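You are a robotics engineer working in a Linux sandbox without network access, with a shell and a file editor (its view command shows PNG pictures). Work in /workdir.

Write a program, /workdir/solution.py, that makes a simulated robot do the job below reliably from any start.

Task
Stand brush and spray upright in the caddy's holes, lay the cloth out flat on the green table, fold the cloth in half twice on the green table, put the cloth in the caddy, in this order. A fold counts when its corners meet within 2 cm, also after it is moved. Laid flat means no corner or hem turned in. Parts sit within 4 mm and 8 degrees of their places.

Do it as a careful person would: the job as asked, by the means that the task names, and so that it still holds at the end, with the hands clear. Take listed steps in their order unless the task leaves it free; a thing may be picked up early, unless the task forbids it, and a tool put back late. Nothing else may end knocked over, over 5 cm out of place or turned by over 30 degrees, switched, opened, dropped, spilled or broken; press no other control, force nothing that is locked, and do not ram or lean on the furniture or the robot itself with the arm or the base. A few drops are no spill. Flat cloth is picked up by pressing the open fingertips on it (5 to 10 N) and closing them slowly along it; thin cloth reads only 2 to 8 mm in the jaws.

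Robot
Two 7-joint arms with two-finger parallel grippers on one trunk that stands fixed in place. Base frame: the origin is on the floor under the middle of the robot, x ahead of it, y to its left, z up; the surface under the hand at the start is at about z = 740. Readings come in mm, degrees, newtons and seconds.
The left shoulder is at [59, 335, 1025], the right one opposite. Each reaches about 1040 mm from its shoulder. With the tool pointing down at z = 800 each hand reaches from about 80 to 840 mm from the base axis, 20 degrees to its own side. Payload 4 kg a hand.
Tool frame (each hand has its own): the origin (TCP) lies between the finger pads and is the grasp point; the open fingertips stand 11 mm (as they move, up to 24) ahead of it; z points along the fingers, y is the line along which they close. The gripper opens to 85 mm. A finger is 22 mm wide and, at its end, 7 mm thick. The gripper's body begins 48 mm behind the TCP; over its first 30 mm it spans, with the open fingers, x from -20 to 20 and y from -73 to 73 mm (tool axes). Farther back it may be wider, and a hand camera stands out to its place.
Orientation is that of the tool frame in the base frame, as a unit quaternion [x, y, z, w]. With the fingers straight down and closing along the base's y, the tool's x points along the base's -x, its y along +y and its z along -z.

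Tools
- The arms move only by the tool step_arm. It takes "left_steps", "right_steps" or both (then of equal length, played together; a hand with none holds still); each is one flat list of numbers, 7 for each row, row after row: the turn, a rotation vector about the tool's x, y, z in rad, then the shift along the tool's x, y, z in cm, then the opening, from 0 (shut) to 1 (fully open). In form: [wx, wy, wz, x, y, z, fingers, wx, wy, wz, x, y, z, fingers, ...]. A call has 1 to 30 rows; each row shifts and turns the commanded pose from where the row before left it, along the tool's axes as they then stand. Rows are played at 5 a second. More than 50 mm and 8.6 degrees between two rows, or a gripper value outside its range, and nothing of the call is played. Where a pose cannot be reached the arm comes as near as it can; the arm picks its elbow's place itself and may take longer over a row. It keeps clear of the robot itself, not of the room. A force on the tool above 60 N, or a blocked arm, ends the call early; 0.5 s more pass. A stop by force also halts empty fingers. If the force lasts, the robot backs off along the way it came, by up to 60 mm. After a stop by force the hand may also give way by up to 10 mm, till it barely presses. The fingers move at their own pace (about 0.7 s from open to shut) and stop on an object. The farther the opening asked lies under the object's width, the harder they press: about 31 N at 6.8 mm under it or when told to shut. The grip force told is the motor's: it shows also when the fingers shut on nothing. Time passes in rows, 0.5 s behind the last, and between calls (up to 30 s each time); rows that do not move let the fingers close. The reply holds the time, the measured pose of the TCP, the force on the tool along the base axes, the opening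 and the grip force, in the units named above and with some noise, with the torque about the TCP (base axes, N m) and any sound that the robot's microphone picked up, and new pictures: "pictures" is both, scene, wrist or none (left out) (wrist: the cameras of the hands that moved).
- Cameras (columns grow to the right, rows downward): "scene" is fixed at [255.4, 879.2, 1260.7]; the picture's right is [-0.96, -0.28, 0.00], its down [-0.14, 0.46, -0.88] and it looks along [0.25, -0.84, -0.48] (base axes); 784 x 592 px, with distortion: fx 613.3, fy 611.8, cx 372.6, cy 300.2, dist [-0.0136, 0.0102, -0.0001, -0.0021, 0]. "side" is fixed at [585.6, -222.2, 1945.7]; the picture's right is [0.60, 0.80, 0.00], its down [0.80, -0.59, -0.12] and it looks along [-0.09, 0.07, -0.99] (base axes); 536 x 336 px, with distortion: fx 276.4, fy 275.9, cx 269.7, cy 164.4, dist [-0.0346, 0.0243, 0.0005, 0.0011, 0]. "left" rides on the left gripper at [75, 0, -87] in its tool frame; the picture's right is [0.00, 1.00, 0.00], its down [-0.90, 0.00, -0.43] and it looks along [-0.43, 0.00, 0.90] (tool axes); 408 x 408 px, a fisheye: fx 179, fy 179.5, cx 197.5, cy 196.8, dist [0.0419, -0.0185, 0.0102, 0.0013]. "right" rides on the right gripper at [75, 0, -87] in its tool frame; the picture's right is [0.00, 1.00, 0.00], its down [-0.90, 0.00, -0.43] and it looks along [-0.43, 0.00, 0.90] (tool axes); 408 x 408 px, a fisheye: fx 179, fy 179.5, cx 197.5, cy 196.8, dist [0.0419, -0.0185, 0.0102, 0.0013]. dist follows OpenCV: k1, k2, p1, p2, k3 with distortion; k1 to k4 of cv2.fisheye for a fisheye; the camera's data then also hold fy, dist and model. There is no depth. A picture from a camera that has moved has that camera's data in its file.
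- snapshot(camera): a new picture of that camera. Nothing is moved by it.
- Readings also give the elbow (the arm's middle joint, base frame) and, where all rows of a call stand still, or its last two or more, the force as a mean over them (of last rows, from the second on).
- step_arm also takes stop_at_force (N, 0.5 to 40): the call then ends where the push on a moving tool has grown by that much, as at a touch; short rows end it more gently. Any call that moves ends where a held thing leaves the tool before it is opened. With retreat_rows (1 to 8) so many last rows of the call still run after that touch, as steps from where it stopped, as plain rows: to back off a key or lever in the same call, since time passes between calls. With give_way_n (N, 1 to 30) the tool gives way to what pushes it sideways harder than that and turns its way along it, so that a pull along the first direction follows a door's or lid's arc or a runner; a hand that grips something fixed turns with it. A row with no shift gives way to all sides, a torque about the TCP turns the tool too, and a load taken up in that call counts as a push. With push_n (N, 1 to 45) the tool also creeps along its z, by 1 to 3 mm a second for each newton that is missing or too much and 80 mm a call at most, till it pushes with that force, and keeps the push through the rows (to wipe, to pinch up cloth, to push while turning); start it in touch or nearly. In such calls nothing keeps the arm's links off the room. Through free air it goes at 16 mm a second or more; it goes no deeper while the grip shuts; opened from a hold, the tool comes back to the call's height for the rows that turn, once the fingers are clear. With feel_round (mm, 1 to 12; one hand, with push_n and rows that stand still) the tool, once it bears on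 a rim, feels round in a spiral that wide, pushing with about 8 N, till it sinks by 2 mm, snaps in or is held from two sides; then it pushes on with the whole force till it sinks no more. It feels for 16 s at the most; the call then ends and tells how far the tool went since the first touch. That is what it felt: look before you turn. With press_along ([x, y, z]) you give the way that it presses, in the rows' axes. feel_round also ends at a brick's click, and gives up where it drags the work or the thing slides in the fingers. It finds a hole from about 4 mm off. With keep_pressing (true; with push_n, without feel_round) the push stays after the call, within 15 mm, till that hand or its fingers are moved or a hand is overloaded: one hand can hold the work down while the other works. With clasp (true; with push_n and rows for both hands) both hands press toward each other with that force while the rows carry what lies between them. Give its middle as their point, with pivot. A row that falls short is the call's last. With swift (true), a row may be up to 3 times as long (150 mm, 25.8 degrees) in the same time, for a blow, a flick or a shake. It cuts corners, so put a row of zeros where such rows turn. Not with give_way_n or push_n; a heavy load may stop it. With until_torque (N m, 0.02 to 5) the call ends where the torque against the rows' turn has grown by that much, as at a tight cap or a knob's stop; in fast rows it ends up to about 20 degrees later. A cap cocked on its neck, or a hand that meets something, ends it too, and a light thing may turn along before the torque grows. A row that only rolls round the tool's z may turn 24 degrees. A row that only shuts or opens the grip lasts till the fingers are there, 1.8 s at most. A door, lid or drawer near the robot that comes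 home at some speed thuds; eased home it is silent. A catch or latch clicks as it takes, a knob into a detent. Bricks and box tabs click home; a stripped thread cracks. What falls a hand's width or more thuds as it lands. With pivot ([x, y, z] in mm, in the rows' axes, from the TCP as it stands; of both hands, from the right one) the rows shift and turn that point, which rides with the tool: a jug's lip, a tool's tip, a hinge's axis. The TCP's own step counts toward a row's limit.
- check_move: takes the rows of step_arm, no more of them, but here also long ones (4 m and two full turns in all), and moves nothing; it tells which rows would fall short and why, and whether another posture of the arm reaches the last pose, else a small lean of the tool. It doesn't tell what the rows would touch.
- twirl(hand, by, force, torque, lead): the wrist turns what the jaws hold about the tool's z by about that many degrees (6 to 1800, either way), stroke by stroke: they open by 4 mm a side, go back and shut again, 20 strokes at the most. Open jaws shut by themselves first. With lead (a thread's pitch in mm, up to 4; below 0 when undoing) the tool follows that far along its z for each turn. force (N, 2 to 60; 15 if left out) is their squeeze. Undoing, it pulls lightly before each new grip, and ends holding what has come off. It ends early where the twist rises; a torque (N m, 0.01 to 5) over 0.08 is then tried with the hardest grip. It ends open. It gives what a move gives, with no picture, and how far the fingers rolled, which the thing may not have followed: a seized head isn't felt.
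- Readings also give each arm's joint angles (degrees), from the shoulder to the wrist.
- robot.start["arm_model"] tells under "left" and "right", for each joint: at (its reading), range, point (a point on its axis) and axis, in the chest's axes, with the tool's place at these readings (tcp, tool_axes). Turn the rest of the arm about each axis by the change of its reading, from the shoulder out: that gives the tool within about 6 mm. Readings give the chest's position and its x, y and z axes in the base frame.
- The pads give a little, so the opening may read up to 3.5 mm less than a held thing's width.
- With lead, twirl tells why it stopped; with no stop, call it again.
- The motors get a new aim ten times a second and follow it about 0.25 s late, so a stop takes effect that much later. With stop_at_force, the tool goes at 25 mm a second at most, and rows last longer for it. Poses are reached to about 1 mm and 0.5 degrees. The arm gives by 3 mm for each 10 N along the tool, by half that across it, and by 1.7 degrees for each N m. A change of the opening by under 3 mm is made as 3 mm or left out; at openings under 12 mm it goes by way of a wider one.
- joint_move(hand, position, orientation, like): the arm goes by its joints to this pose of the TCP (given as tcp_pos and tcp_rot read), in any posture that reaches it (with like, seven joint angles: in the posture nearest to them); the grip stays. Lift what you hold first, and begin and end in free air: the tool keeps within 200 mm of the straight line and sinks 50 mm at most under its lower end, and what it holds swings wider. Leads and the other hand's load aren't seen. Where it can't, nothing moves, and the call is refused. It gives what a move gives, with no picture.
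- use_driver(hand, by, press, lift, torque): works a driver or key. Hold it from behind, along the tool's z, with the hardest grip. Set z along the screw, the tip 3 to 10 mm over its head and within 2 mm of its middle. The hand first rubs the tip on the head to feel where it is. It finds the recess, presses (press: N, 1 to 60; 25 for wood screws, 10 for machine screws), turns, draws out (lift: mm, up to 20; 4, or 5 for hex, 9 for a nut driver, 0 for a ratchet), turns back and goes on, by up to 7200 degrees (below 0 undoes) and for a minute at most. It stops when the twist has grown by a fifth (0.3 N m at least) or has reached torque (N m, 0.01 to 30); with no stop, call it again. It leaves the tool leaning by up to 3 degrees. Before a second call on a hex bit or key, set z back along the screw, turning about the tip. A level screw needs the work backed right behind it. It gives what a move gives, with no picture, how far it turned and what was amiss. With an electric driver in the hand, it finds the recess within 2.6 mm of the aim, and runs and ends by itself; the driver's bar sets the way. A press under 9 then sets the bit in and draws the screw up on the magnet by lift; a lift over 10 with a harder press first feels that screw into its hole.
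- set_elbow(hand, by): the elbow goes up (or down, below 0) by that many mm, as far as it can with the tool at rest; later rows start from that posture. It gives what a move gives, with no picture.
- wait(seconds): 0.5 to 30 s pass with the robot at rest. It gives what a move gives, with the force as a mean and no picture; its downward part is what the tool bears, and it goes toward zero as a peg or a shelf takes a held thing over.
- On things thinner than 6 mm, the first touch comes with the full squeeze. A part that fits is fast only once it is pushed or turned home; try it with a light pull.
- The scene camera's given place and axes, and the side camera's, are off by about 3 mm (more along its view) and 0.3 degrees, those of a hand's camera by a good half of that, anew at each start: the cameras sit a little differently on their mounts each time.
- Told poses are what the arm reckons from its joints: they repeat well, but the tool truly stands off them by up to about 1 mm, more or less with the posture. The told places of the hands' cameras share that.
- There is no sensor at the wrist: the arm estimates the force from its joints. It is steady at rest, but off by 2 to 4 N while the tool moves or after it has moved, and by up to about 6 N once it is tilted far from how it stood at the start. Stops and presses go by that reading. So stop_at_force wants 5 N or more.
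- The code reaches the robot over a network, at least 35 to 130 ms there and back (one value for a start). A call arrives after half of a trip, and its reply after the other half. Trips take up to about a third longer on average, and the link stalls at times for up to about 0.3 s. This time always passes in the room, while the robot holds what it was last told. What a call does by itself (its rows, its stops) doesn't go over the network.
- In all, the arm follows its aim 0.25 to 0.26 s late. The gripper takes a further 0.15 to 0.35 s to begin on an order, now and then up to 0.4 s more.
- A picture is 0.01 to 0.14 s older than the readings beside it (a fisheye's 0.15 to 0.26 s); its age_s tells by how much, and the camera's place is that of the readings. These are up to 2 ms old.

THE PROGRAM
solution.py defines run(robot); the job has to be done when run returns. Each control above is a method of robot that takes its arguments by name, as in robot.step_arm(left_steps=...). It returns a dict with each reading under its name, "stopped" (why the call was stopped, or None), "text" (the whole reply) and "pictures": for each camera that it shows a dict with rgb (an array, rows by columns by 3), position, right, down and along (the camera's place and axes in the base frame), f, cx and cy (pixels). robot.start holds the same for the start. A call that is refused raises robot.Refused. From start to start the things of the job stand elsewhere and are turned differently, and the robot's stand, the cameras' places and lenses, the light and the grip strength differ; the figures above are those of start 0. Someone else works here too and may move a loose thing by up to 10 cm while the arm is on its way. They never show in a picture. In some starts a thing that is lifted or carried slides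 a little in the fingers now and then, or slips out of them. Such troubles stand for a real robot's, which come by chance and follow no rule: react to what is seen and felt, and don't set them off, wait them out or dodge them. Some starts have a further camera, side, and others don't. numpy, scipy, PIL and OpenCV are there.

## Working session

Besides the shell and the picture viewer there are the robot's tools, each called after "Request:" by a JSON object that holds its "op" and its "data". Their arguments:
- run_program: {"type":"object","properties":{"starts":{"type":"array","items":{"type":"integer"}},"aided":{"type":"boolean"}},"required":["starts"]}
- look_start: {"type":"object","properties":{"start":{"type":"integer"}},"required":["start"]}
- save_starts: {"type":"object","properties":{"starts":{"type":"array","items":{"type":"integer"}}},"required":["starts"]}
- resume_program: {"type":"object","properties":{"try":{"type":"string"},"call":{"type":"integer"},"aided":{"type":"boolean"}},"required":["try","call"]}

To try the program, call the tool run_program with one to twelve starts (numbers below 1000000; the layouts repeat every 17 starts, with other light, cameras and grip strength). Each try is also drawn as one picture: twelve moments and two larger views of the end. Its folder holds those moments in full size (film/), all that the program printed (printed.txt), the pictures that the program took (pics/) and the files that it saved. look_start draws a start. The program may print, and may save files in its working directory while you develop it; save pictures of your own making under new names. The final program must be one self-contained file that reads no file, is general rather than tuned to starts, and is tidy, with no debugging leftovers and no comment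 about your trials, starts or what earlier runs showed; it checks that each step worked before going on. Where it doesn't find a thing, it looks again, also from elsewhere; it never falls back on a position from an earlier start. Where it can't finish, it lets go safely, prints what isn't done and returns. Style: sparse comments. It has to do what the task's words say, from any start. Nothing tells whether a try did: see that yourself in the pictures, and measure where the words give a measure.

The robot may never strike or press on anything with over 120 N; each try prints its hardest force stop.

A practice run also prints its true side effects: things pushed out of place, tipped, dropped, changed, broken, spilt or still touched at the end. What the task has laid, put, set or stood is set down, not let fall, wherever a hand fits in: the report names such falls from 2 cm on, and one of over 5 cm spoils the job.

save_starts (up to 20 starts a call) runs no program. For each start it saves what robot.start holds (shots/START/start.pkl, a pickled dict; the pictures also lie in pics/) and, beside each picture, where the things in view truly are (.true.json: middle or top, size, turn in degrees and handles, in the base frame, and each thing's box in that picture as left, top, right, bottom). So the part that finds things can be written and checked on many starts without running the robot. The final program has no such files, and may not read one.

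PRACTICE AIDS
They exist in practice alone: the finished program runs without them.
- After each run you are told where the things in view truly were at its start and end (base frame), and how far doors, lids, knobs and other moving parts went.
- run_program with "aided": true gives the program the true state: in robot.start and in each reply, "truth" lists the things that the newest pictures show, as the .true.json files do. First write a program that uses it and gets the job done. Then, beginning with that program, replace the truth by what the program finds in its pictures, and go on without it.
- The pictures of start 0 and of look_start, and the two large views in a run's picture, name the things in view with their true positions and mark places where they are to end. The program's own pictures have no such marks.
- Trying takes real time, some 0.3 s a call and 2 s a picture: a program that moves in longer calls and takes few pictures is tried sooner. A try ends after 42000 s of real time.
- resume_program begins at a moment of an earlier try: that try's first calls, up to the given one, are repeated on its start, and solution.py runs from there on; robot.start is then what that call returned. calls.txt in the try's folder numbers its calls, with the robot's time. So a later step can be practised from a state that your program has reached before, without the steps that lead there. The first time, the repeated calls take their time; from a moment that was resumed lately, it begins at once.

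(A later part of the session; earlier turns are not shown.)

```bash
cd /workdir/dev; cat shape.py hang.py dbg.py job.py xz.py
```

```text
def plan_grid(box, z, res):
    X, Y = np.meshgrid(np.arange(box[0], box[1], res), np.arange(box[2], box[3], res), indexing="ij")
    return np.stack([X, Y, np.full(X.shape, z)], -1)


def plan_view(cam, box, z, res=1.0):
    uv = cam.project(plan_grid(box, z, res)).astype(np.float32)
    return cv2.remap(cam.rgb, uv[..., 0], uv[..., 1], cv2.INTER_LINEAR)


def blueness(f):
    s = f.sum(-1) + 30
    return np.minimum((f[..., 2] - f[..., 1]) / s, (f[..., 2] - f[..., 0]) / s - 0.04)


def disc(r):
    return cv2.getStructuringElement(cv2.MORPH_ELLIPSE, (2 * r + 1, 2 * r + 1))


def fit_line(q):
    m = q.mean(0)
    d = np.linalg.eigh(np.cov((q - m).T))[1][:, 1]
    return m, d * (1 if d @ (q[-1] - q[0]) >= 0 else -1)


def cross_lines(a, b):
    return a[0] + a[1] * np.linalg.solve(np.array([a[1], -b[1]]).T, b[0] - a[0])[0]


def depth_in(outline, p):
    return cv2.pointPolygonTest(outline.astype(np.float32), (float(p[0]), float(p[1])), True)


class Corner:
    def __init__(self, c, seen, i):
        n = len(c)
        self.i, self.sides, self.runs, lines = i, [], [], []
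        for sg in (1, -1):
            q = c[(i + sg * np.arange(5, min(310, n // 2))) % n]
            k = 12
            while k + 4 <= len(q):
                m, d = fit_line(q[:k + 4])
                if np.abs((q[:k + 4] - m) @ perp(d)).max() > 1.3 + k / 60:
                    break
                k += 4
            lines.append(fit_line(q[:min(k, 45)]))
            self.sides.append(lines[-1][1])
            self.runs.append(k + 5)
        self.angle = math.degrees(math.acos(np.clip(self.sides[0] @ self.sides[1], -1, 1)))
        self.tip, self.blunt = c[i], 8.0
        if 25 < self.angle < 150:
            x = cross_lines(*lines)
            self.blunt = float(np.linalg.norm(c[(i + np.arange(-8, 9)) % n] - x, axis=1).min())
            if self.blunt < 7:
                self.tip = x
        self.inward = unit(perp(self.sides[0]) - perp(self.sides[1]) + self.sides[0] + self.sides[1])
        self.seen = bool(seen[(i + np.arange(-25, 26)) % n].all())
        self.worth = (math.exp(-((self.angle - 89) / 16) ** 2) * min(1, min(self.runs) / 55) ** 1.5
                      * (0.7 + 0.3 * min(1, max(self.runs) / 80)) / (1 + (self.blunt / 5.5) ** 4) * self.seen)


class Shape:
    """The cloth's outline on the table's plane, with its corners."""

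    def __init__(self, cam, box, z):
        self.origin = vec(box[0], box[2])
        self.image = cv2.GaussianBlur(plan_view(cam, box, z), (0, 0), 1.0)
        blue = (blueness(self.image) > 0.048) & (self.image[..., 2] > 52)
        mask = cv2.morphologyEx(blue.astype(np.uint8), cv2.MORPH_CLOSE, disc(1))
        found = cv2.findContours(mask, cv2.RETR_EXTERNAL, cv2.CHAIN_APPROX_NONE)[0]
        best = max(found, key=cv2.contourArea, default=None)
        self.area = 0.0 if best is None else cv2.contourArea(best)
        self.corners, self.whole = [], False
        if self.area < 600:
            self.area = 0.0
            return
        self.mask = cv2.drawContours(np.zeros_like(mask), [best], -1, 1, -1)
        c = best[:, 0, ::-1].astype(float)
        if np.sum(c[:, 0] * np.roll(c[:, 1], -1) - c[:, 1] * np.roll(c[:, 0], -1)) < 0:
            c = c[::-1]
        c = sum(np.roll(c, k, 0) for k in (-1, 0, 1)) / 3
        c = np.r_[c, c[:1]]
        s = np.r_[0, np.cumsum(np.linalg.norm(np.diff(c, axis=0), axis=1))]
        c = np.stack([np.interp(np.arange(0, s[-1]), s, c[:, k]) for k in (0, 1)], -1)
        light = self.image.sum(-1)
        hidden = (light < 0.3 * np.median(light[light > 90])) & (cv2.dilate(self.mask, disc(2)) == 0)
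        hidden = cv2.morphologyEx(hidden.astype(np.uint8), cv2.MORPH_OPEN, disc(4))
        hidden[[0, -1]] = hidden[:, [0, -1]] = 1
        hidden = cv2.dilate(hidden, disc(9))
        seen = hidden[tuple(np.round(c).astype(int).T)] == 0
        self.whole = bool(seen.all())
        self.c = c = c + self.origin
        self.centre = np.argwhere(self.mask).mean(0) + self.origin
        a, b = np.roll(c, -12, 0) - c, np.roll(c, 12, 0) - c
        inner = np.degrees(np.arctan2(a[:, 0] * b[:, 1] - a[:, 1] * b[:, 0], (a * b).sum(1))) % 360
        least = np.min([np.roll(inner, k) for k in range(-9, 10)], 0)
        self.corners = [Corner(c, seen, i) for i in np.flatnonzero((inner == least) & (inner < 145))]

    def covers(self, pts):
        k = np.round(np.asarray(pts) - self.origin).astype(int).reshape(-1, 2)
        inside = ((k >= 0) & (k < self.mask.shape)).all(1)
        return np.where(inside, self.mask[tuple(np.clip(k, 0, np.array(self.mask.shape) - 1).T)], 0)

    def footing(self, xy, yaw, width):
        """The smaller share of a fingertip that would stand on cloth."""
        d = toward(yaw)
        along = np.arange(-10, 11, 2.0)[:, None] * d
        return min(self.covers(xy + along + perp(d) * s * (width / 2 + 3.5)).mean() for s in (1, -1))

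    def rim(self, xy, inward):
        """Where a line through a point near the outline enters the cloth."""
        line = xy + np.arange(-20, 25, 0.5)[:, None] * inward
        return line[np.argmax(self.covers(line))]

    def beyond(self, earlier, around):
        """The area near a place that lies outside an earlier outline."""
        if not self.area:
            return math.inf
        outside = np.argwhere(self.mask > cv2.dilate(earlier.mask, disc(11))) + self.origin
        return int((np.linalg.norm(outside - around, axis=1) < 190).sum())

    def outreach(self, earlier, out):
        """How much farther out a corner lies than in an earlier outline, measured against the hems beside it."""
        tip = earlier.c[np.argmax(earlier.c @ out)]
        hems = [p for p in earlier.c if 30 < norm(p - tip) < 120]
        return (self.c @ out).max() - tip @ out - math.sqrt(2) * np.percentile([depth_in(self.c, p) for p in hems], 25)

    def box(self):
        """The corners of the smallest box round it, counterclockwise."""
        box = cv2.boxPoints(cv2.minAreaRect(self.c.astype(np.float32))).astype(float)
        return box[np.argsort([heading(p - box.mean(0)) for p in box])]

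    def side(self, facing):
        """The two corners, counterclockwise, of the box's side that faces a way."""
        box = self.box()
        k = np.argmax([perp(unit(box[k - 1] - box[k])) @ toward(facing) for k in range(4)])
        return box[k - 1], box[k]

    def middle_lines(self):
        corners = self.quad()[0]
        middles = (corners + np.roll(corners, 1, 0)) / 2
        return [(middles[k], middles[k - 2]) for k in range(4)]

    def diagonals(self):
        """The ways out to the box's corners."""
        box = self.box()
        return [unit(unit(box[k] - box[k - 1]) + unit(box[k] - box[k - 3])) for k in range(4)]

    def quad(self):
        """The four outermost corners, counterclockwise, and how far the outline strays from their sides."""
        pts = []
        for out in self.diagonals():
            p = self.c[np.argmax(self.c @ out)]
            near = self.c[np.linalg.norm(self.c - p, axis=1) < 22]
            boxed = sum(d * (near @ d).max() for d in (unit(out + perp(out)), unit(out - perp(out))))
            pts.append(next((q.tip for q in self.corners if norm(q.tip - p) < 8 and q.angle < 108 and q.blunt < 7), boxed))
        pts = np.array(pts)
        return pts, max(abs(depth_in(pts, p)) for p in self.c[::3])

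    def blunt_corners(self):
        """For each corner: the middle of its outermost part, the way out, and the length missing from a square tip."""
        found = []
        for out in self.diagonals():
            depth = self.c @ out
            across = self.c[depth > depth.max() - 12] @ perp(out)
            found.append((out * depth.max() + perp(out) * (across.max() + across.min()) / 2, out, np.ptp(across) / 2 - 14))
        return found

    def chords(self):
        """From rim to rim along the hems and through the middle: the end, the way out, the start. Each comes both ways."""
        corners, found = self.quad()[0], []
        for k in (0, 1):
            a, b, c, d = np.roll(corners, k, 0)
            for t in (0.06, 0.5, 0.94):
                p, q = a + (d - a) * t, b + (c - b) * t
                line = p + np.arange(-40, norm(q - p) + 40)[:, None] * unit(q - p)
                line = line[self.covers(line) > 0]
                if len(line) > 1:
                    found += [(line[-1], unit(q - p), line[0]), (line[0], unit(p - q), line[-1])]
        return found


def hanging_tips(cam, top):
    """The lowest tips of the cloth that hangs from top, on the upright plane through top that faces the camera."""
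    side = perp(unit((top - cam.p)[:2]))
    S, Z = np.meshgrid(np.arange(-140.0, 140), np.arange(top[2] - 40, TOP - 40, -1))
    pts = np.concatenate([top[:2] + S[..., None] * side, Z[..., None]], -1)
    uv = cam.project(pts).astype(np.float32)
    f = cv2.GaussianBlur(cv2.remap(cam.rgb, uv[..., 0], uv[..., 1], cv2.INTER_LINEAR), (0, 0), 1.2)
    r, g, b = np.moveaxis(f, -1, 0)
    blue = (blueness(f) > 0.055) & (g - r > 0.4 * (b - r)) & (b > 45)
    labels, n = ndimage.label(cv2.morphologyEx(blue.astype(np.uint8), cv2.MORPH_OPEN, disc(1)))
    sizes = np.bincount(labels.ravel())[1:]
    if not n or sizes.max() < 500:
        return []
    mask = labels == 1 + np.argmax(sizes)
    pale = ((b - r) / (r + g + b + 30) > 0.06) & (b > g) & (b > 70)
    mask = ndimage.binary_dilation(mask, np.array([[0, 0, 0], [0, 1, 0], [1, 1, 1]]), 45, pale)
    depth = np.where(mask.any(0), len(mask) - 1 - np.argmax(mask[::-1], 0), -1)
    tips = {}
    for c in np.argsort(-depth, kind="stable"):
        near = np.arange(max(0, c - 20), min(len(depth), c + 21))
        if depth[c] >= max(depth[near].max(), depth.max() - 45) and all(abs(c - k) > 20 for k in tips):
            tips[c] = pts[depth[c], int(near[depth[near] >= depth[c] - 3].mean())]
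    SHOW.append((f, mask, [(c, depth[c]) for c in tips]))  #D
    return list(tips.values())


def lowest_tip(views, top):
    """The lowest tip that two views, each a camera's place and the tips it sees, agree on."""
    (p, ps), (q, qs) = views
    found = []
    for u in (tip - p for tip in ps):
        for v in (tip - q for tip in qs):
            s, t = np.linalg.lstsq(np.array([u[:2], -v[:2]]).T, (q - p)[:2], rcond=None)[0]
            tip, higher = sorted((p + s * u, q + t * v), key=lambda x: x[2])
            if higher[2] - tip[2] < 45 and norm((tip - top)[:2]) < 130 and tip[2] > TOP + 60:
                found.append((higher[2] + 0.5 * (higher[2] - tip[2]) + 0.1 * norm((tip - top)[:2]), tip))
    return min(found, key=lambda x: x[0], default=[0, None])[1]


import time as _time, pickle as _pickle, os as _os
_LOG = open("log.txt", "a")
_N = [0]
SHOW = []
_T0 = _time.time()
try:
    K = int(_os.getcwd().split("start")[-1].split("_")[0])
except ValueError:
    K = 0
np.set_printoptions(precision=1, suppress=True, linewidth=200)


def log(*a):
    print(*[("%.2f" % x if isinstance(x, float) else x) for x in a], file=_LOG, flush=True)


def T(rb, name):
    return rb.things.get(name) or {"top": [0, 0, 0], "centre": [0, 0, 0], "tilt": None}


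def true_item(rb, item):
    t = T(rb, "dusting brush" if item.name == "brush" else "screen spray")
    return t["centre"], t["tilt"]


class Spy:
    def __init__(self, robot):
        self._r, self.start, self.Refused = robot, robot.start, robot.Refused
        self.n, self.t, self.things = 0, 0, {}
        self.learn(robot.start)

    def learn(self, r):
        for t in (r.get("truth") or []):
            if "centre" in t or t["name"] != "caddy":
                self.things[t["name"]] = t
        self.cloth = self.things.get("cloth")

    def __getattr__(self, name):
        f = getattr(self._r, name)

        def call(**k):
            r = f(**k)
            self.n += 1
            self.t = r.get("time", self.t)
            if name == "snapshot":
                self.learn(r)
            elif name != "check_move":
                extra = [l for l in r["text"].split("\n") if not l.startswith(("left_", "right_", "chest", "time")) and "joints allow" not in l]
                hs = [h for h in HANDS if h + "_steps" in k or k.get("hand") == h]
                log(f"  #{self.n} t={self.t}", {a: b for a, b in k.items() if not a.endswith("steps")} or "",
                    *[f"| {h[0]} {r[h+'_tcp_pos']} F{r[h+'_force']} w{r[h+'_width']} g{r[h+'_grasp_force']} j{[round(j) for j in r[h+'_joint angles']]}" for h in hs], *[e[:220] for e in extra])
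            return r
        return call


def peek(job, tag, cam="scene"):
    job.robot.snapshot(camera=cam)
    t = job.robot.cloth
    if t:
        log("   peek", tag, job.robot.n, [[round(x, 1) for x in c] for c in t["own_corners"]], "top", t["top_z"], "tip", job.tip("right"))


def note(job, tag, s=None, marks=(), lines=()):
    rb = job.robot
    t = rb.cloth
    _N[0] += 1
    log(f"== {_N[0]:02d} {tag} call={rb.n} t={rb.t} real={_time.time()-_T0:.0f}", "" if not t else f"true {[[round(x) for x in c] for c in t['own_corners']]} top {t['top_z']} open {t['lies_open']}")
    if SHOW:
        ims = []
        for f, m, tips in SHOW:
            im = np.ascontiguousarray(np.clip(f, 0, 255).astype(np.uint8)[..., ::-1])
            cv2.drawContours(im, cv2.findContours(m.astype(np.uint8), cv2.RETR_EXTERNAL, cv2.CHAIN_APPROX_NONE)[0], -1, (0, 255, 255), 1)
            for c in tips:
                cv2.circle(im, (int(c[0]), int(c[1])), 5, (0, 0, 255), 1)
            ims.append(im)
        cv2.imwrite(f"{_N[0]:02d}_{tag}.png", np.hstack(ims))
        SHOW.clear()
    if s is not None:
        im = np.ascontiguousarray(np.clip(s.image * 1.2, 0, 255).astype(np.uint8)[..., ::-1])
        px = lambda p: tuple(int(round(x)) for x in (np.array(p[:2]) - s.origin)[::-1])
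        if s.area:
            for q in s.corners:
                cv2.circle(im, px(q.tip), 4, (0, 0, 255) if q.worth > 0.5 else (0, 200, 255) if q.worth > 0.15 else (128, 128, 128), 1)
            log("     area %.3f whole %s" % (s.area / 9e4, s.whole), *[f"[{q.tip} a{q.angle:.0f} r{q.runs} b{q.blunt:.1f} w{q.worth:.2f}]" for q in s.corners if q.worth > 0.1])
        for c in (t["own_corners"] if t else []):
            cv2.drawMarker(im, px(c), (255, 255, 255), cv2.MARKER_CROSS, 7)
        for a, b, c in lines:
            cv2.circle(im, px(a), 6, (255, 0, 255), 2)
            cv2.arrowedLine(im, px(b), px(c), (255, 0, 255), 2)
        for g, y in marks:
            d = toward(y[0])
            for sg in (1, -1):
                cv2.line(im, px(g + perp(d) * sg * 17 - d * 11), px(g + perp(d) * sg * 17 + d * 11), (255, 0, 255), 3)
        cv2.imwrite(f"{_N[0]:02d}_{tag}.png", im[::-1, ::-1])


# ---------------------------------------------------------------- the job

class Job(ItemWork, Smoothing, Folding):
    STEPS = ("stand the brush in the caddy", "stand the spray in the caddy", "lay the cloth out flat",
             "fold the cloth in half", "fold the cloth a second time", "put the cloth in the caddy")
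    done = 0
    cap = 900  #D

    def stage(self, s):
        """How many of the cloth's four steps its outline bears out."""
        corners, stray = s.quad()
        sides = np.sort(np.linalg.norm(corners - np.roll(corners, 1, 0), axis=1))
        skew = abs(norm(corners[0] - corners[2]) - norm(corners[1] - corners[3]))
        tc = np.array(self.robot.cloth["own_corners"]) if self.robot.cloth else np.zeros((4, 3))  #D
        gaps = np.sort([norm(tc[i] - tc[j]) for i in range(4) for j in range(i)]).round()  #D
        log("   stage? area %.3f stray %.1f skew %.1f whole %s" % (s.area / SIDE ** 2, stray, skew, s.whole), sides, "gaps", gaps, "open", self.robot.cloth and self.robot.cloth["lies_open"])  #D
        if not s.whole:
            return 0
        if s.area > 0.6 * SIDE ** 2: log("   slack", [round(SIDE - norm(p - q)) for p, _, q in s.chords()[::2]], [round(b[2]) for b in s.blunt_corners()])  #D
        if s.area > 0.925 * SIDE ** 2 and stray < 14 and skew < 30:
            shortest = min(norm(end - start) for end, _, start in s.chords())
            return int(shortest > SIDE - 18 - self.relaid and all(missing < 6 for *_, missing in s.blunt_corners()))
        ease = self.ease()
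        if sides[0] > 132 and sides[1] < 161.5 + ease and SIDE - 18 < sides[2] and sides[3] < SIDE + 16 and stray < 20:
            return 2
        if s.area > 0.2 * SIDE ** 2 and sides[3] < 174 + ease and all(self.caddy.room(p) < 0 for p in corners):
            return 4
        return 3 * (sides[0] > 135 and sides[3] < 169 + ease and stray < 20)

    def stand_items(self):
        self.raise_elbows()
        self.find_fixtures()
        self.places = {item: self.locate(item) for item in (BRUSH, SPRAY)}
        sights = self.sights
        for item in self.places:
            self.sights = sights
            self.stand_in_hole(item)
            self.done += 1

    def do_cloth(self, stage=0):
        at = vec(480, self.mid + 120 * (not stage))
        while self.last["time"] < 1600 + 100 * stage:
            s = self.survey(at, (1.5, 3, 6, 10)[stage])
            seen = self.stage(s)
            stage = seen if seen <= stage + 1 else 0
            self.done, at, stroke = 2 + stage, s.centre, self.pick_stroke(s)
            if self.robot.t > self.cap + 150 * (stage > 0) and stage < 4:  #D
                note(self, "end%d" % stage, s)  #D
                raise Trouble("cap")  #D
            if stage == 4:
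                note(self, "end4", s)  #D
                return
            if stroke:
                note(self, "wipe", s, lines=[stroke[:3]])  #D
                log("   stroke", "%d@%d" % (stroke[3], heading(stroke[2] - stroke[1])))  #D
                self.smooth(*stroke)
                stage = 0
            elif stage and self.edge is None:
                self.take_bearings(s)
            else:
                at = (self.open_out, self.halve, self.quarter, self.stow)[stage](s)
            self.put_down()
        raise Trouble("the cloth would not take its shape")

    def check_items(self):
        for item in (BRUSH, SPRAY):
            if not self.in_hole(item):
                self.stand_in_hole(item)

    def clear_hands(self):
        self.put_down()
        self.move(*self.rise(HANDS, 200), {h: self.park(h) for h in HANDS})


def run(robot):
    robot = Spy(robot)  #D
    job = Job(robot)
    try:
        job.stand_items()
        job.do_cloth()
        job.check_items()
    except (Trouble, robot.Refused) as trouble:
        log("TROUBLE", trouble)  #D
        print(f"Stopped, as {trouble}. Not done: {'; '.join(Job.STEPS[job.done:]) or 'the last check'}.")
    try:
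        job.clear_hands()
    except robot.Refused as refusal:
        print(f"The hands are not clear: {refusal}")
    log("end real", _time.time() - _T0, "t", robot.t, "done", job.done)  #D


class Z(Job):
    tiles = ()

    def setup(self, edges, caddy):
        self.near, self.far, self.right, self.left = edges
        self.caddy = Caddy(*caddy, 0)
        self.mid = max(0, self.caddy.centre[1] + 107.5 + 215)

    def tc(self):
        return np.array(self.robot.cloth["own_corners"], float)

    def peep(self, tag, h, point, zoom=3):
        cam = self.look(h)
        u, v = cam.project(point)
        im = cv2.resize(cv2.getRectSubPix(cam.rgb, (int(420 / zoom), int(336 / zoom)), (float(u), float(v))), (420, 336), interpolation=cv2.INTER_CUBIC)
        cv2.putText(im, tag, (2, 12), 0, 0.45, (255, 0, 0), 1)
        self.tiles += (np.clip(im, 0, 255).astype(np.uint8),)
        t = list(self.tiles) + [np.zeros_like(self.tiles[0])] * (-len(self.tiles) % 3)
        cv2.imwrite("tiles.png", np.vstack([np.hstack(t[k:k + 3]) for k in range(0, len(t), 3)])[..., ::-1])


def peek(job, tag, cam="scene"):
    job.peep(tag, cam, job.tip("left") + (0, 0, -20 * (cam == "scene")), {"scene": 2, "left": 1.4, "right": 1.4}[cam])
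    c = job.tc()
    log("   peek", tag, "gap %.0f" % max(norm(a - b) for a in c for b in c), c.astype(int).tolist(), "top", job.robot.cloth["top_z"], "tip", job.tip("left"))
```

```bash
cd /workdir/dev; wc cloth.py; sed -n 1,330p cloth.py
```

```text
  498  3754 27340 cloth.py


# ---------------------------------------------------------------- handling the cloth

def jaws(xy, height, a, w):
    """Pose that puts the middle between the fingertips at a place; open fingers are shorter."""
    return to(P(xy, TOP + height + abs(a[1]) / 5) - (TIP - 13 * (w / 85) ** 2.6) * pose_rot(a)[:, 2], a, w)


class Edge:
    """A stretch of the cloth between both hands."""

    def __init__(self, arms):
        left, right = (arms.tip(h)[:2] for h in HANDS)
        self.centre, self.span = (left + right) / 2, norm(left - right)
        self.line = 90 + wrap(heading(left - right) - 90)
        self.yaws = {h: arms.a[h][0] - self.line for h in HANDS}

    def at(self, centre, height, roll=0, line=90, span=None):
        """Leg that holds it level, the left hand toward line, with the wrists rolled ahead."""
        d = toward(line)
        tips = {h: P(centre + OUT[h] * d * (span or self.span) / 2, TOP + height) for h in HANDS}
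        return {h: tip_to(h, tip, within_wrist(h, tip, self.yaws[h] + line), lean=perp(d) * roll) for h, tip in tips.items()}

    def lift(self, goal, height, span=None):
        """Legs that raise it and square it up on the way to a place."""
        return [self.at(self.centre + (goal - self.centre) * t, height * share, line=self.line + (90 - self.line) * t,
                        span=self.span + ((span or self.span) - self.span) * min(1, 2 * t))
                for t, share in ((0.03, 0.3), (0.15, 0.85), (0.4, 1), (0.7, 1), (1, 1))]


class ClothHands(Bench):
    camera_error, doubted, last_held = vec(0, 0, 0), False, vec(1, 0)

    def true_look(self, h):
        cam = self.look(h)
        cam.p -= self.R[h] @ self.camera_error * (h == "left")
        return cam

    def shape(self, h, z=1.5):
        return Shape(self.true_look(h), (self.near - 40, self.far, self.right, self.left + 70), TOP + z)

    def view(self, h, xy, height=420, yaw=180, z=1.5, lean=0):
        """The cloth from above, by one hand's camera; an idle hand goes out of the way."""
        idle, f = [k for k in HANDS if not self.holds(k)], other(h)
        apart = [{f: to(self.park(f)["p"])}] if f in idle and norm(self.p[h] - self.p[f]) < 230 else []
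        self.move(*self.rise(idle, 110), *apart,
                  {k: self.camera_over(k, xy, height, yaw, lean) if k == h else self.park(k) for k in idle}, REST)
        return self.shape(h, z)

    def survey(self, at, z):
        for h in HANDS:
            self.untangle(h)
        for elsewhere in (vec(480, self.mid + 200), self.caddy.centre, vec(660, self.mid)):
            for _ in range(2):
                s = self.view("left" if at[1] > -100 else "right", at, z=z)
                if not s.area or (s.whole and norm(s.centre - at) < 130):
                    break
                at = s.centre
            if s.area:
                self.find_caddy([Sight(self.look("right"))], again=True)
                return s
            at = elsewhere
        raise Trouble("the cloth is not to be seen")

    def grip_at(self, h, xy, yaw, pitch=0, then=None, step=180):
        """Place and angles for a pinch; None where the hand does not get to it."""
        holes = [self.caddy.hole(side) for side in (1, -1)]
        if not self.on_table(xy, 15) or min(norm(xy - p) for p in holes) < 85:
            return None
        yaw = pick_yaw(h, xy, yaw, step, then, INWARD[h], holes)
        ways = (vec(yaw, pitch + p, 0) for p in sorted(range(-15, 16, 5), key=abs))
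        return next(((xy, a) for a in ways if in_reach(h, P(xy, TOP), a)), None)

    def approach(self, grips, width, pile=0, seen=None):
        """Bring the open fingertips just over the cloth, unless it has left where it was seen."""
        def at(height):
            return {h: jaws(xy, height, a, width) for h, (xy, a) in grips.items()}
        idle, first = [h for h in HANDS if not self.holds(h)], next(iter(grips))
        self.move(*self.rise(idle, 70), {**{h: self.park(h) for h in idle}, **at(110 if seen else 80)}, REST if seen else at(pile + 22))
        if seen:
            self.doubted = not self.doubted and self.shape(first).beyond(seen, grips[first][0]) > 700
            if self.doubted:
                log("   moved!")  #D
                return False
            self.move(at(pile + 22))
        self.move({**at(pile + 4), "speed": 100})
        return True

    def shut(self, hands, lift=0):
        self.move({h: to(self.p[h] + UP * lift) for h in hands}, {h: to(w=5) for h in hands}, {h: to(w=0) for h in hands})
        # The jaws squeeze from their first touch on, so a wad that gives way is held weakly.
        weak = [h for h in hands if self.holds(h) and self.last[h + "_grasp_force"] < 10]
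        if weak:
            log("   weak", *["%.1f:%d" % (self.width(h), self.last[h + "_grasp_force"]) for h in weak])  #D
            self.move({h: to(w=self.width(h) + 4) for h in weak}, {h: to(w=0) for h in weak})
        log("   pinched", *["%.1f:%d" % (self.width(h), self.last[h + "_grasp_force"]) for h in hands])  #D
        return all(map(self.holds, hands))

    def pinch(self, grips, pile=0, seen=None):
        """Press the open fingertips on the cloth and close them along it."""
        if not self.approach(grips, 40, pile, seen):
            return False
        self.move(*[{h: to(w=w) for h in grips} for w in (40, 40, *np.linspace(40, 10 + 0.75 * pile, 6))], push_n=7)
        return self.shut(grips, 3.5)

    def let_go(self, hands, width=26):
        self.move({h: to(w=width) for h in hands}, {"rows": 2}, {h: to(self.p[h] - self.R[h][:, 2] * 55) for h in hands}, speed=120)

    def put_down(self):
        """Lower whatever the hands hold to the table and let it go."""
        shut = [h for h in HANDS if self.w[h] == 0]
        high = [h for h in shut if self.holds(h) and self.tip(h)[2] > TOP + 30]
        if high:
            self.move(*self.rise(shut, 110), {h: tip_to(h, vec(480, self.mid + OUT[h] * 90, TOP + 20), self.a[h][0]) for h in high})
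        if shut:
            self.let_go(shut)

    def draw(self, edge, path, speed, y=0):
        """Take an edge through places (from the table's near edge, height, roll); tells whether it is still held."""
        if all(map(self.holds, HANDS)):
            self.move(*[edge.at(vec(self.near + x, self.mid + y), *pose) for x, *pose in path], speed=speed)
        return all(map(self.holds, HANDS))

    def comb_place(self, h):
        return vec(self.near - 60, self.mid + OUT[h] * 140)

    @staticmethod
    def comb(hang, roll=0):
        """A path that draws a hanging hem over the table's near edge, so that no corner lands pointing ahead."""
        return [(-62, hang + 20, roll), (-60, hang + 2, roll), (-25, hang - 42, roll), (60, hang - 53, roll)]


class Unfolding(ClothHands):
    tried, strokes, relaid, doubling = (), (), 0, -1

    def reach_in(self, h, point, aim, back, w=None):
        """Pose of a nearly level hand, camera below, that stands back from a point."""
        yaw = INWARD[h] + OUT[h] * aim
        a = leaned(yaw, toward(yaw) * 76)
        return to(point - back * pose_rot(a)[:, 2], a, w)

    def sight_tip(self, h, top, height):
        """Find the lowest corner of the hanging cloth from two sides."""
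        views = []
        for _ in range(4):
            self.move({h: self.reach_in(h, P(top, height + 50), (-25, 15)[len(views)], 125, 85)}, REST)
            cam = self.look(h)
            tips = hanging_tips(cam, top)
            was, height = height, np.clip(tips[0][2] if tips else height + 90, TOP + 100, top[2] - 170)
            if tips and height < was + 45:
                views.append((cam.p, tips))
            if len(views) == 2:
                return lowest_tip(views, top), height
        return None, height

    def catch_corner(self, h):
        """Let the cloth hang from hand h and take its lowest corner with the other hand."""
        f, here = other(h), self.tip(h)
        top, height = vec(520, self.mid + (25 if h == "left" else -15), TOP + 520), TOP + 170
        legs = [{h: tip_to(h, top, INWARD[h]), f: self.reach_in(f, P(top, height + 50), -25, 125, 85)}, {"rows": 3}]
        if here[2] < TOP + 300:
            over = here if here[1] < self.mid - 170 else (here + top) / 2
            legs.insert(0, {h: tip_to(h, P(over, TOP + 350), (self.a[h][0] + INWARD[h]) / 2),
                            f: to(vec(480, self.mid + OUT[f] * 270, TOP + 270), (INWARD[f], 0, 0), 85)})
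        self.move(*legs)
        for back in (8, -4, -4):
            if not self.holds(h):
                break
            tip, height = self.sight_tip(f, top, height)
            note(self, "hang")  #D
            log("   tip", tip)  #D
            if tip is not None:
                grip = tip + unit(top - tip) * 27
                self.move({f: self.reach_in(f, grip, 5, 80)}, {f: self.reach_in(f, grip, 5, back), "speed": 120}, {f: to(w=0)})
                if self.holds(f):
                    return self.holds(h)
                self.move({f: to(w=85)}, {"rows": 1}, {f: self.reach_in(f, grip, 5, 125)})
        return False

    def stretch(self, edge, centre, height, most):
        """Move the hands apart till the edge is taut, and take that for its span."""
        self.move(edge.at(centre, height, span=most), stop_at_force=5, speed=25)
        edge.span = Edge(self).span - 5
        log("   taut", edge.span, "of", most)  #D

    def lay_doubled(self, h, way):
        """From a point in hand h and the corner below it, lay the cloth down doubled, so that a side corner shows."""
        f, edge = other(h), Edge(self)
        edge.yaws = {k: INWARD[k] - 90 for k in HANDS}
        span, middle = norm(self.tip(h) - self.p[f]), (self.tip(h) + self.tip(f)) / 2
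        start, end = vec(480 if way > 0 else 720, self.mid + 10), max(345 - self.near, 60)
        legs = []
        for t in (1 / 3, 2 / 3):
            c, d = middle + (P(start, TOP + 290) - middle) * t, rot((1, 0, 0), -OUT[h] * 90 * t) @ UP * (span - 35) / 2
            legs.append({h: tip_to(h, c + d, INWARD[h]), f: tip_to(f, c - d, INWARD[f], lean=toward(INWARD[f]) * 76 * (1 - t))})
        self.move(*legs, edge.at(start, 290, span=span - 25))
        if all(map(self.holds, HANDS)):
            self.stretch(edge, start, 290, span + 15)
        if way > 0:
            self.draw(edge, self.comb(230), 200, 10)
            self.draw(edge, [(150, 140), (235, 55), (285, 6)], 200, max(10, self.caddy.centre[1] + 410 - self.mid))
        else:
            run = start[0] - self.near - end
            self.draw(edge, [(end + run * t, z) for t, z in ((0.8, 256), (0.47, 147), (0.14, 41), (0, 6))], 200, 10)
        return self.holds(f) and self.tip(f)[2] < TOP + 20

    def lay_flat(self, way, span=None):
        """Lift the two held corners with the hem taut between them, and lay the cloth out behind them."""
        edge, end = Edge(self), max(325 - self.near, 85)
        start = vec(self.near + (60 if way > 0 else end + 395), self.mid)
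        self.move(*edge.lift(start, 315, span or SIDE - 80), {"rows": 2})
        if span:
            edge.span = span
        elif all(map(self.holds, HANDS)):
            self.stretch(edge, start, 315, SIDE - 40)
        if way > 0:
            path = self.comb(278) + [(190, 175), (290, 70), (340, 26)]
        else:
            path = [(end + x, z) for x, z in ((390, 285), (305, 258), (175, 160), (55, 65), (0, 26))]
        # The hem hangs below the fingers: a step back lays it down pointing outward.
        self.draw(edge, path, 200)
        self.draw(edge, [(path[-1][0] - 28 * way, 4)], 80)
        self.last_held, self.strokes = vec(way, 0), ()

    def corner_grip(self, s, h, tip, inward, then=None):
        depth = next((d for d in range(28, 58, 2) if s.footing(tip + inward * d, heading(inward), 40) > 0.7), 58)
        return self.grip_at(h, tip + inward * depth, heading(inward), then=then)

    def side_corner(self, s, h, way):
        """The corner at the end of the hem that runs from hand h."""
        here, k = self.tip(h)[:2], int(OUT[h] == way)
        corners = [q for q in s.corners if q.seen and 65 < q.angle < 108 and 205 < norm(here - q.tip) < SIDE + 5
                   and way * (here - q.tip)[0] > 100 and q.sides[k] @ unit(here - q.tip) > 0.9]
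        return max(corners, key=lambda q: OUT[h] * heading((q.tip - here) * (-way, 1)), default=None)

    def unfold(self, h):
        """With some of the cloth in hand h, work toward two neighbouring corners and lay it out by them."""
        for _ in range(4):
            f, way = other(h), self.doubling
            if not self.catch_corner(h):
                return
            span = norm(self.tip(h) - self.p[f])
            if span < 290:
                # Let go ahead of the level hand, or the cloth falls over it.
                ahead = self.p[f] + P(toward(INWARD[f]) * 0.7, 0.5) * span
                self.move({h: tip_to(h, ahead, INWARD[h])}, {h: to(w=40)}, {"rows": 2}, {h: self.park(h)})
            elif self.lay_doubled(h, way):
                middle, self.doubling = Edge(self).centre, -way
                self.let_go([h], 30)
                s = self.view(h, middle + (-140 * way, OUT[h] * 20 - 10), 330, 180 + OUT[h] * 45)
                corner = self.side_corner(s, f, way)
                grip = corner and self.corner_grip(s, h, corner.tip, corner.inward, then=(self.comb_place(h), -way * OUT[h] * 50))
                note(self, "tent" + "AB"[way > 0], s, [grip] if grip else [])  #D
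                if grip and self.pinch({h: grip}):
                    return self.lay_flat(1)
                if grip:
                    self.let_go([h])
            else:
                return
            h = f

    def hem_grips(self, s):
        """Grips just inside two sound corners with a whole hem between them, the way to lay and the span."""
        if self.relaid > 3 or s.area < 0.62 * SIDE ** 2:
            return None
        found = []
        for p, q in ((p, q) for p in s.corners for q in s.corners if min(p.worth, q.worth) > 0.25):
            d, length = unit(q.tip - p.tip), norm(q.tip - p.tip)
            if not SIDE - 32 < length < SIDE + 12 or p.sides[0] @ d < 0.95 or q.sides[1] @ d > -0.95:
                continue
            way = 1 if d[1] > -0.2 else -1
            line, grips = 90 + wrap(heading(d * way) - 90), {}
            for h, c, along, across in (("right" if way > 0 else "left", p, *p.sides), ("left" if way > 0 else "right", q, *q.sides[::-1])):
                later = self.comb_place(h) if way > 0 else vec(340, self.mid + OUT[h] * 140)
                grips[h] = self.grip_at(h, c.tip + along * 14 + across * 30, line, then=(later, 90 - line))
            if all(grips.values()):
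                worth = p.worth * q.worth + 0.1 * way + 0.2 * perp(d) @ self.last_held - max(0, SIDE - 4 - length) / 60
                found.append((worth, grips, way, np.clip(length, SIDE - 8, SIDE) - 28))
        return max(found, key=lambda x: x[0])[1:] if found else None

    def any_grip(self, s):
        """A hand and its grip on the most promising corner of the outline."""
        found = []
        spots = [(q.tip, q.inward, q.worth + 0.1 * q.seen + norm(q.tip - s.centre) / 500) for q in s.corners]
        for tip, inward, worth in spots + [(s.centre + (28, 0), vec(-1, 0), -0.5)]:
            for h in HANDS:
                grip = self.corner_grip(s, h, tip, inward)
                if grip and abs(self.caddy.room(grip[0]) + 2) > 40:
                    again = sum(norm(grip[0] - xy) < 25 for xy in self.tried)
                    found.append((worth - norm(grip[0] - SHOULDER[h]) / 3000 - 0.5 * again, h, grip))
        if not found:
            raise Trouble("the cloth is out of reach")
        return max(found, key=lambda x: x[0])[1:]

    def open_out(self, s):
        hem = self.hem_grips(s)
        self.relaid = self.relaid + 1 if hem else 0
        if hem:
            note(self, "relay%d" % hem[1], s, hem[0].values())  #D
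            if self.pinch(hem[0]):
                self.lay_flat(*hem[1:])
        else:
            h, grip = self.any_grip(s)
            self.tried += (grip[0],)
            note(self, "first", s, [grip])  #D
            if self.pinch({h: grip}, pile=10 * (self.caddy.room(grip[0]) < 0)):
                self.unfold(h)
        return vec(self.near + 270, self.mid)


class Smoothing(Unfolding):
    def free_for_finger(self, xy):
        return self.on_table(xy, 12) and self.caddy.room(xy) > 28 and all(norm(xy - self.caddy.hole(k)) > 85 for k in (1, -1))

    def wiped_in_vain(self, end, out, slack):
        before = [was for at, way, was in self.strokes if way @ out > 0.9 and abs((end - at) @ perp(out)) < 60]
        return bool(before) and slack > before[-1] - 6

    def pick_stroke(self, s):
        """Where to hold, and from where to where to wipe, to take the most slack out of a spread cloth."""
        if s.area < 0.62 * SIDE ** 2 or len(self.strokes) > (9 if s.area > 0.8 * SIDE ** 2 else 1):
            return None
        lines = [(end, out, start + out * 25, 8, SIDE - norm(end - start)) for end, out, start in s.chords()]
        lines += [(end, out, end - out * 240, 26, 2.2 * missing) for end, out, missing in s.blunt_corners() if 6 <= missing < 11]
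        most, blunt = max(slack for *_, slack in lines), max(missing for *_, missing in s.blunt_corners())
        turned_in = most > 75 or blunt > 12 or any(slack > 25 and self.wiped_in_vain(end, out, slack) for end, out, *_, slack in lines)
        if turned_in and self.hem_grips(s):
            return None
        found = []
```

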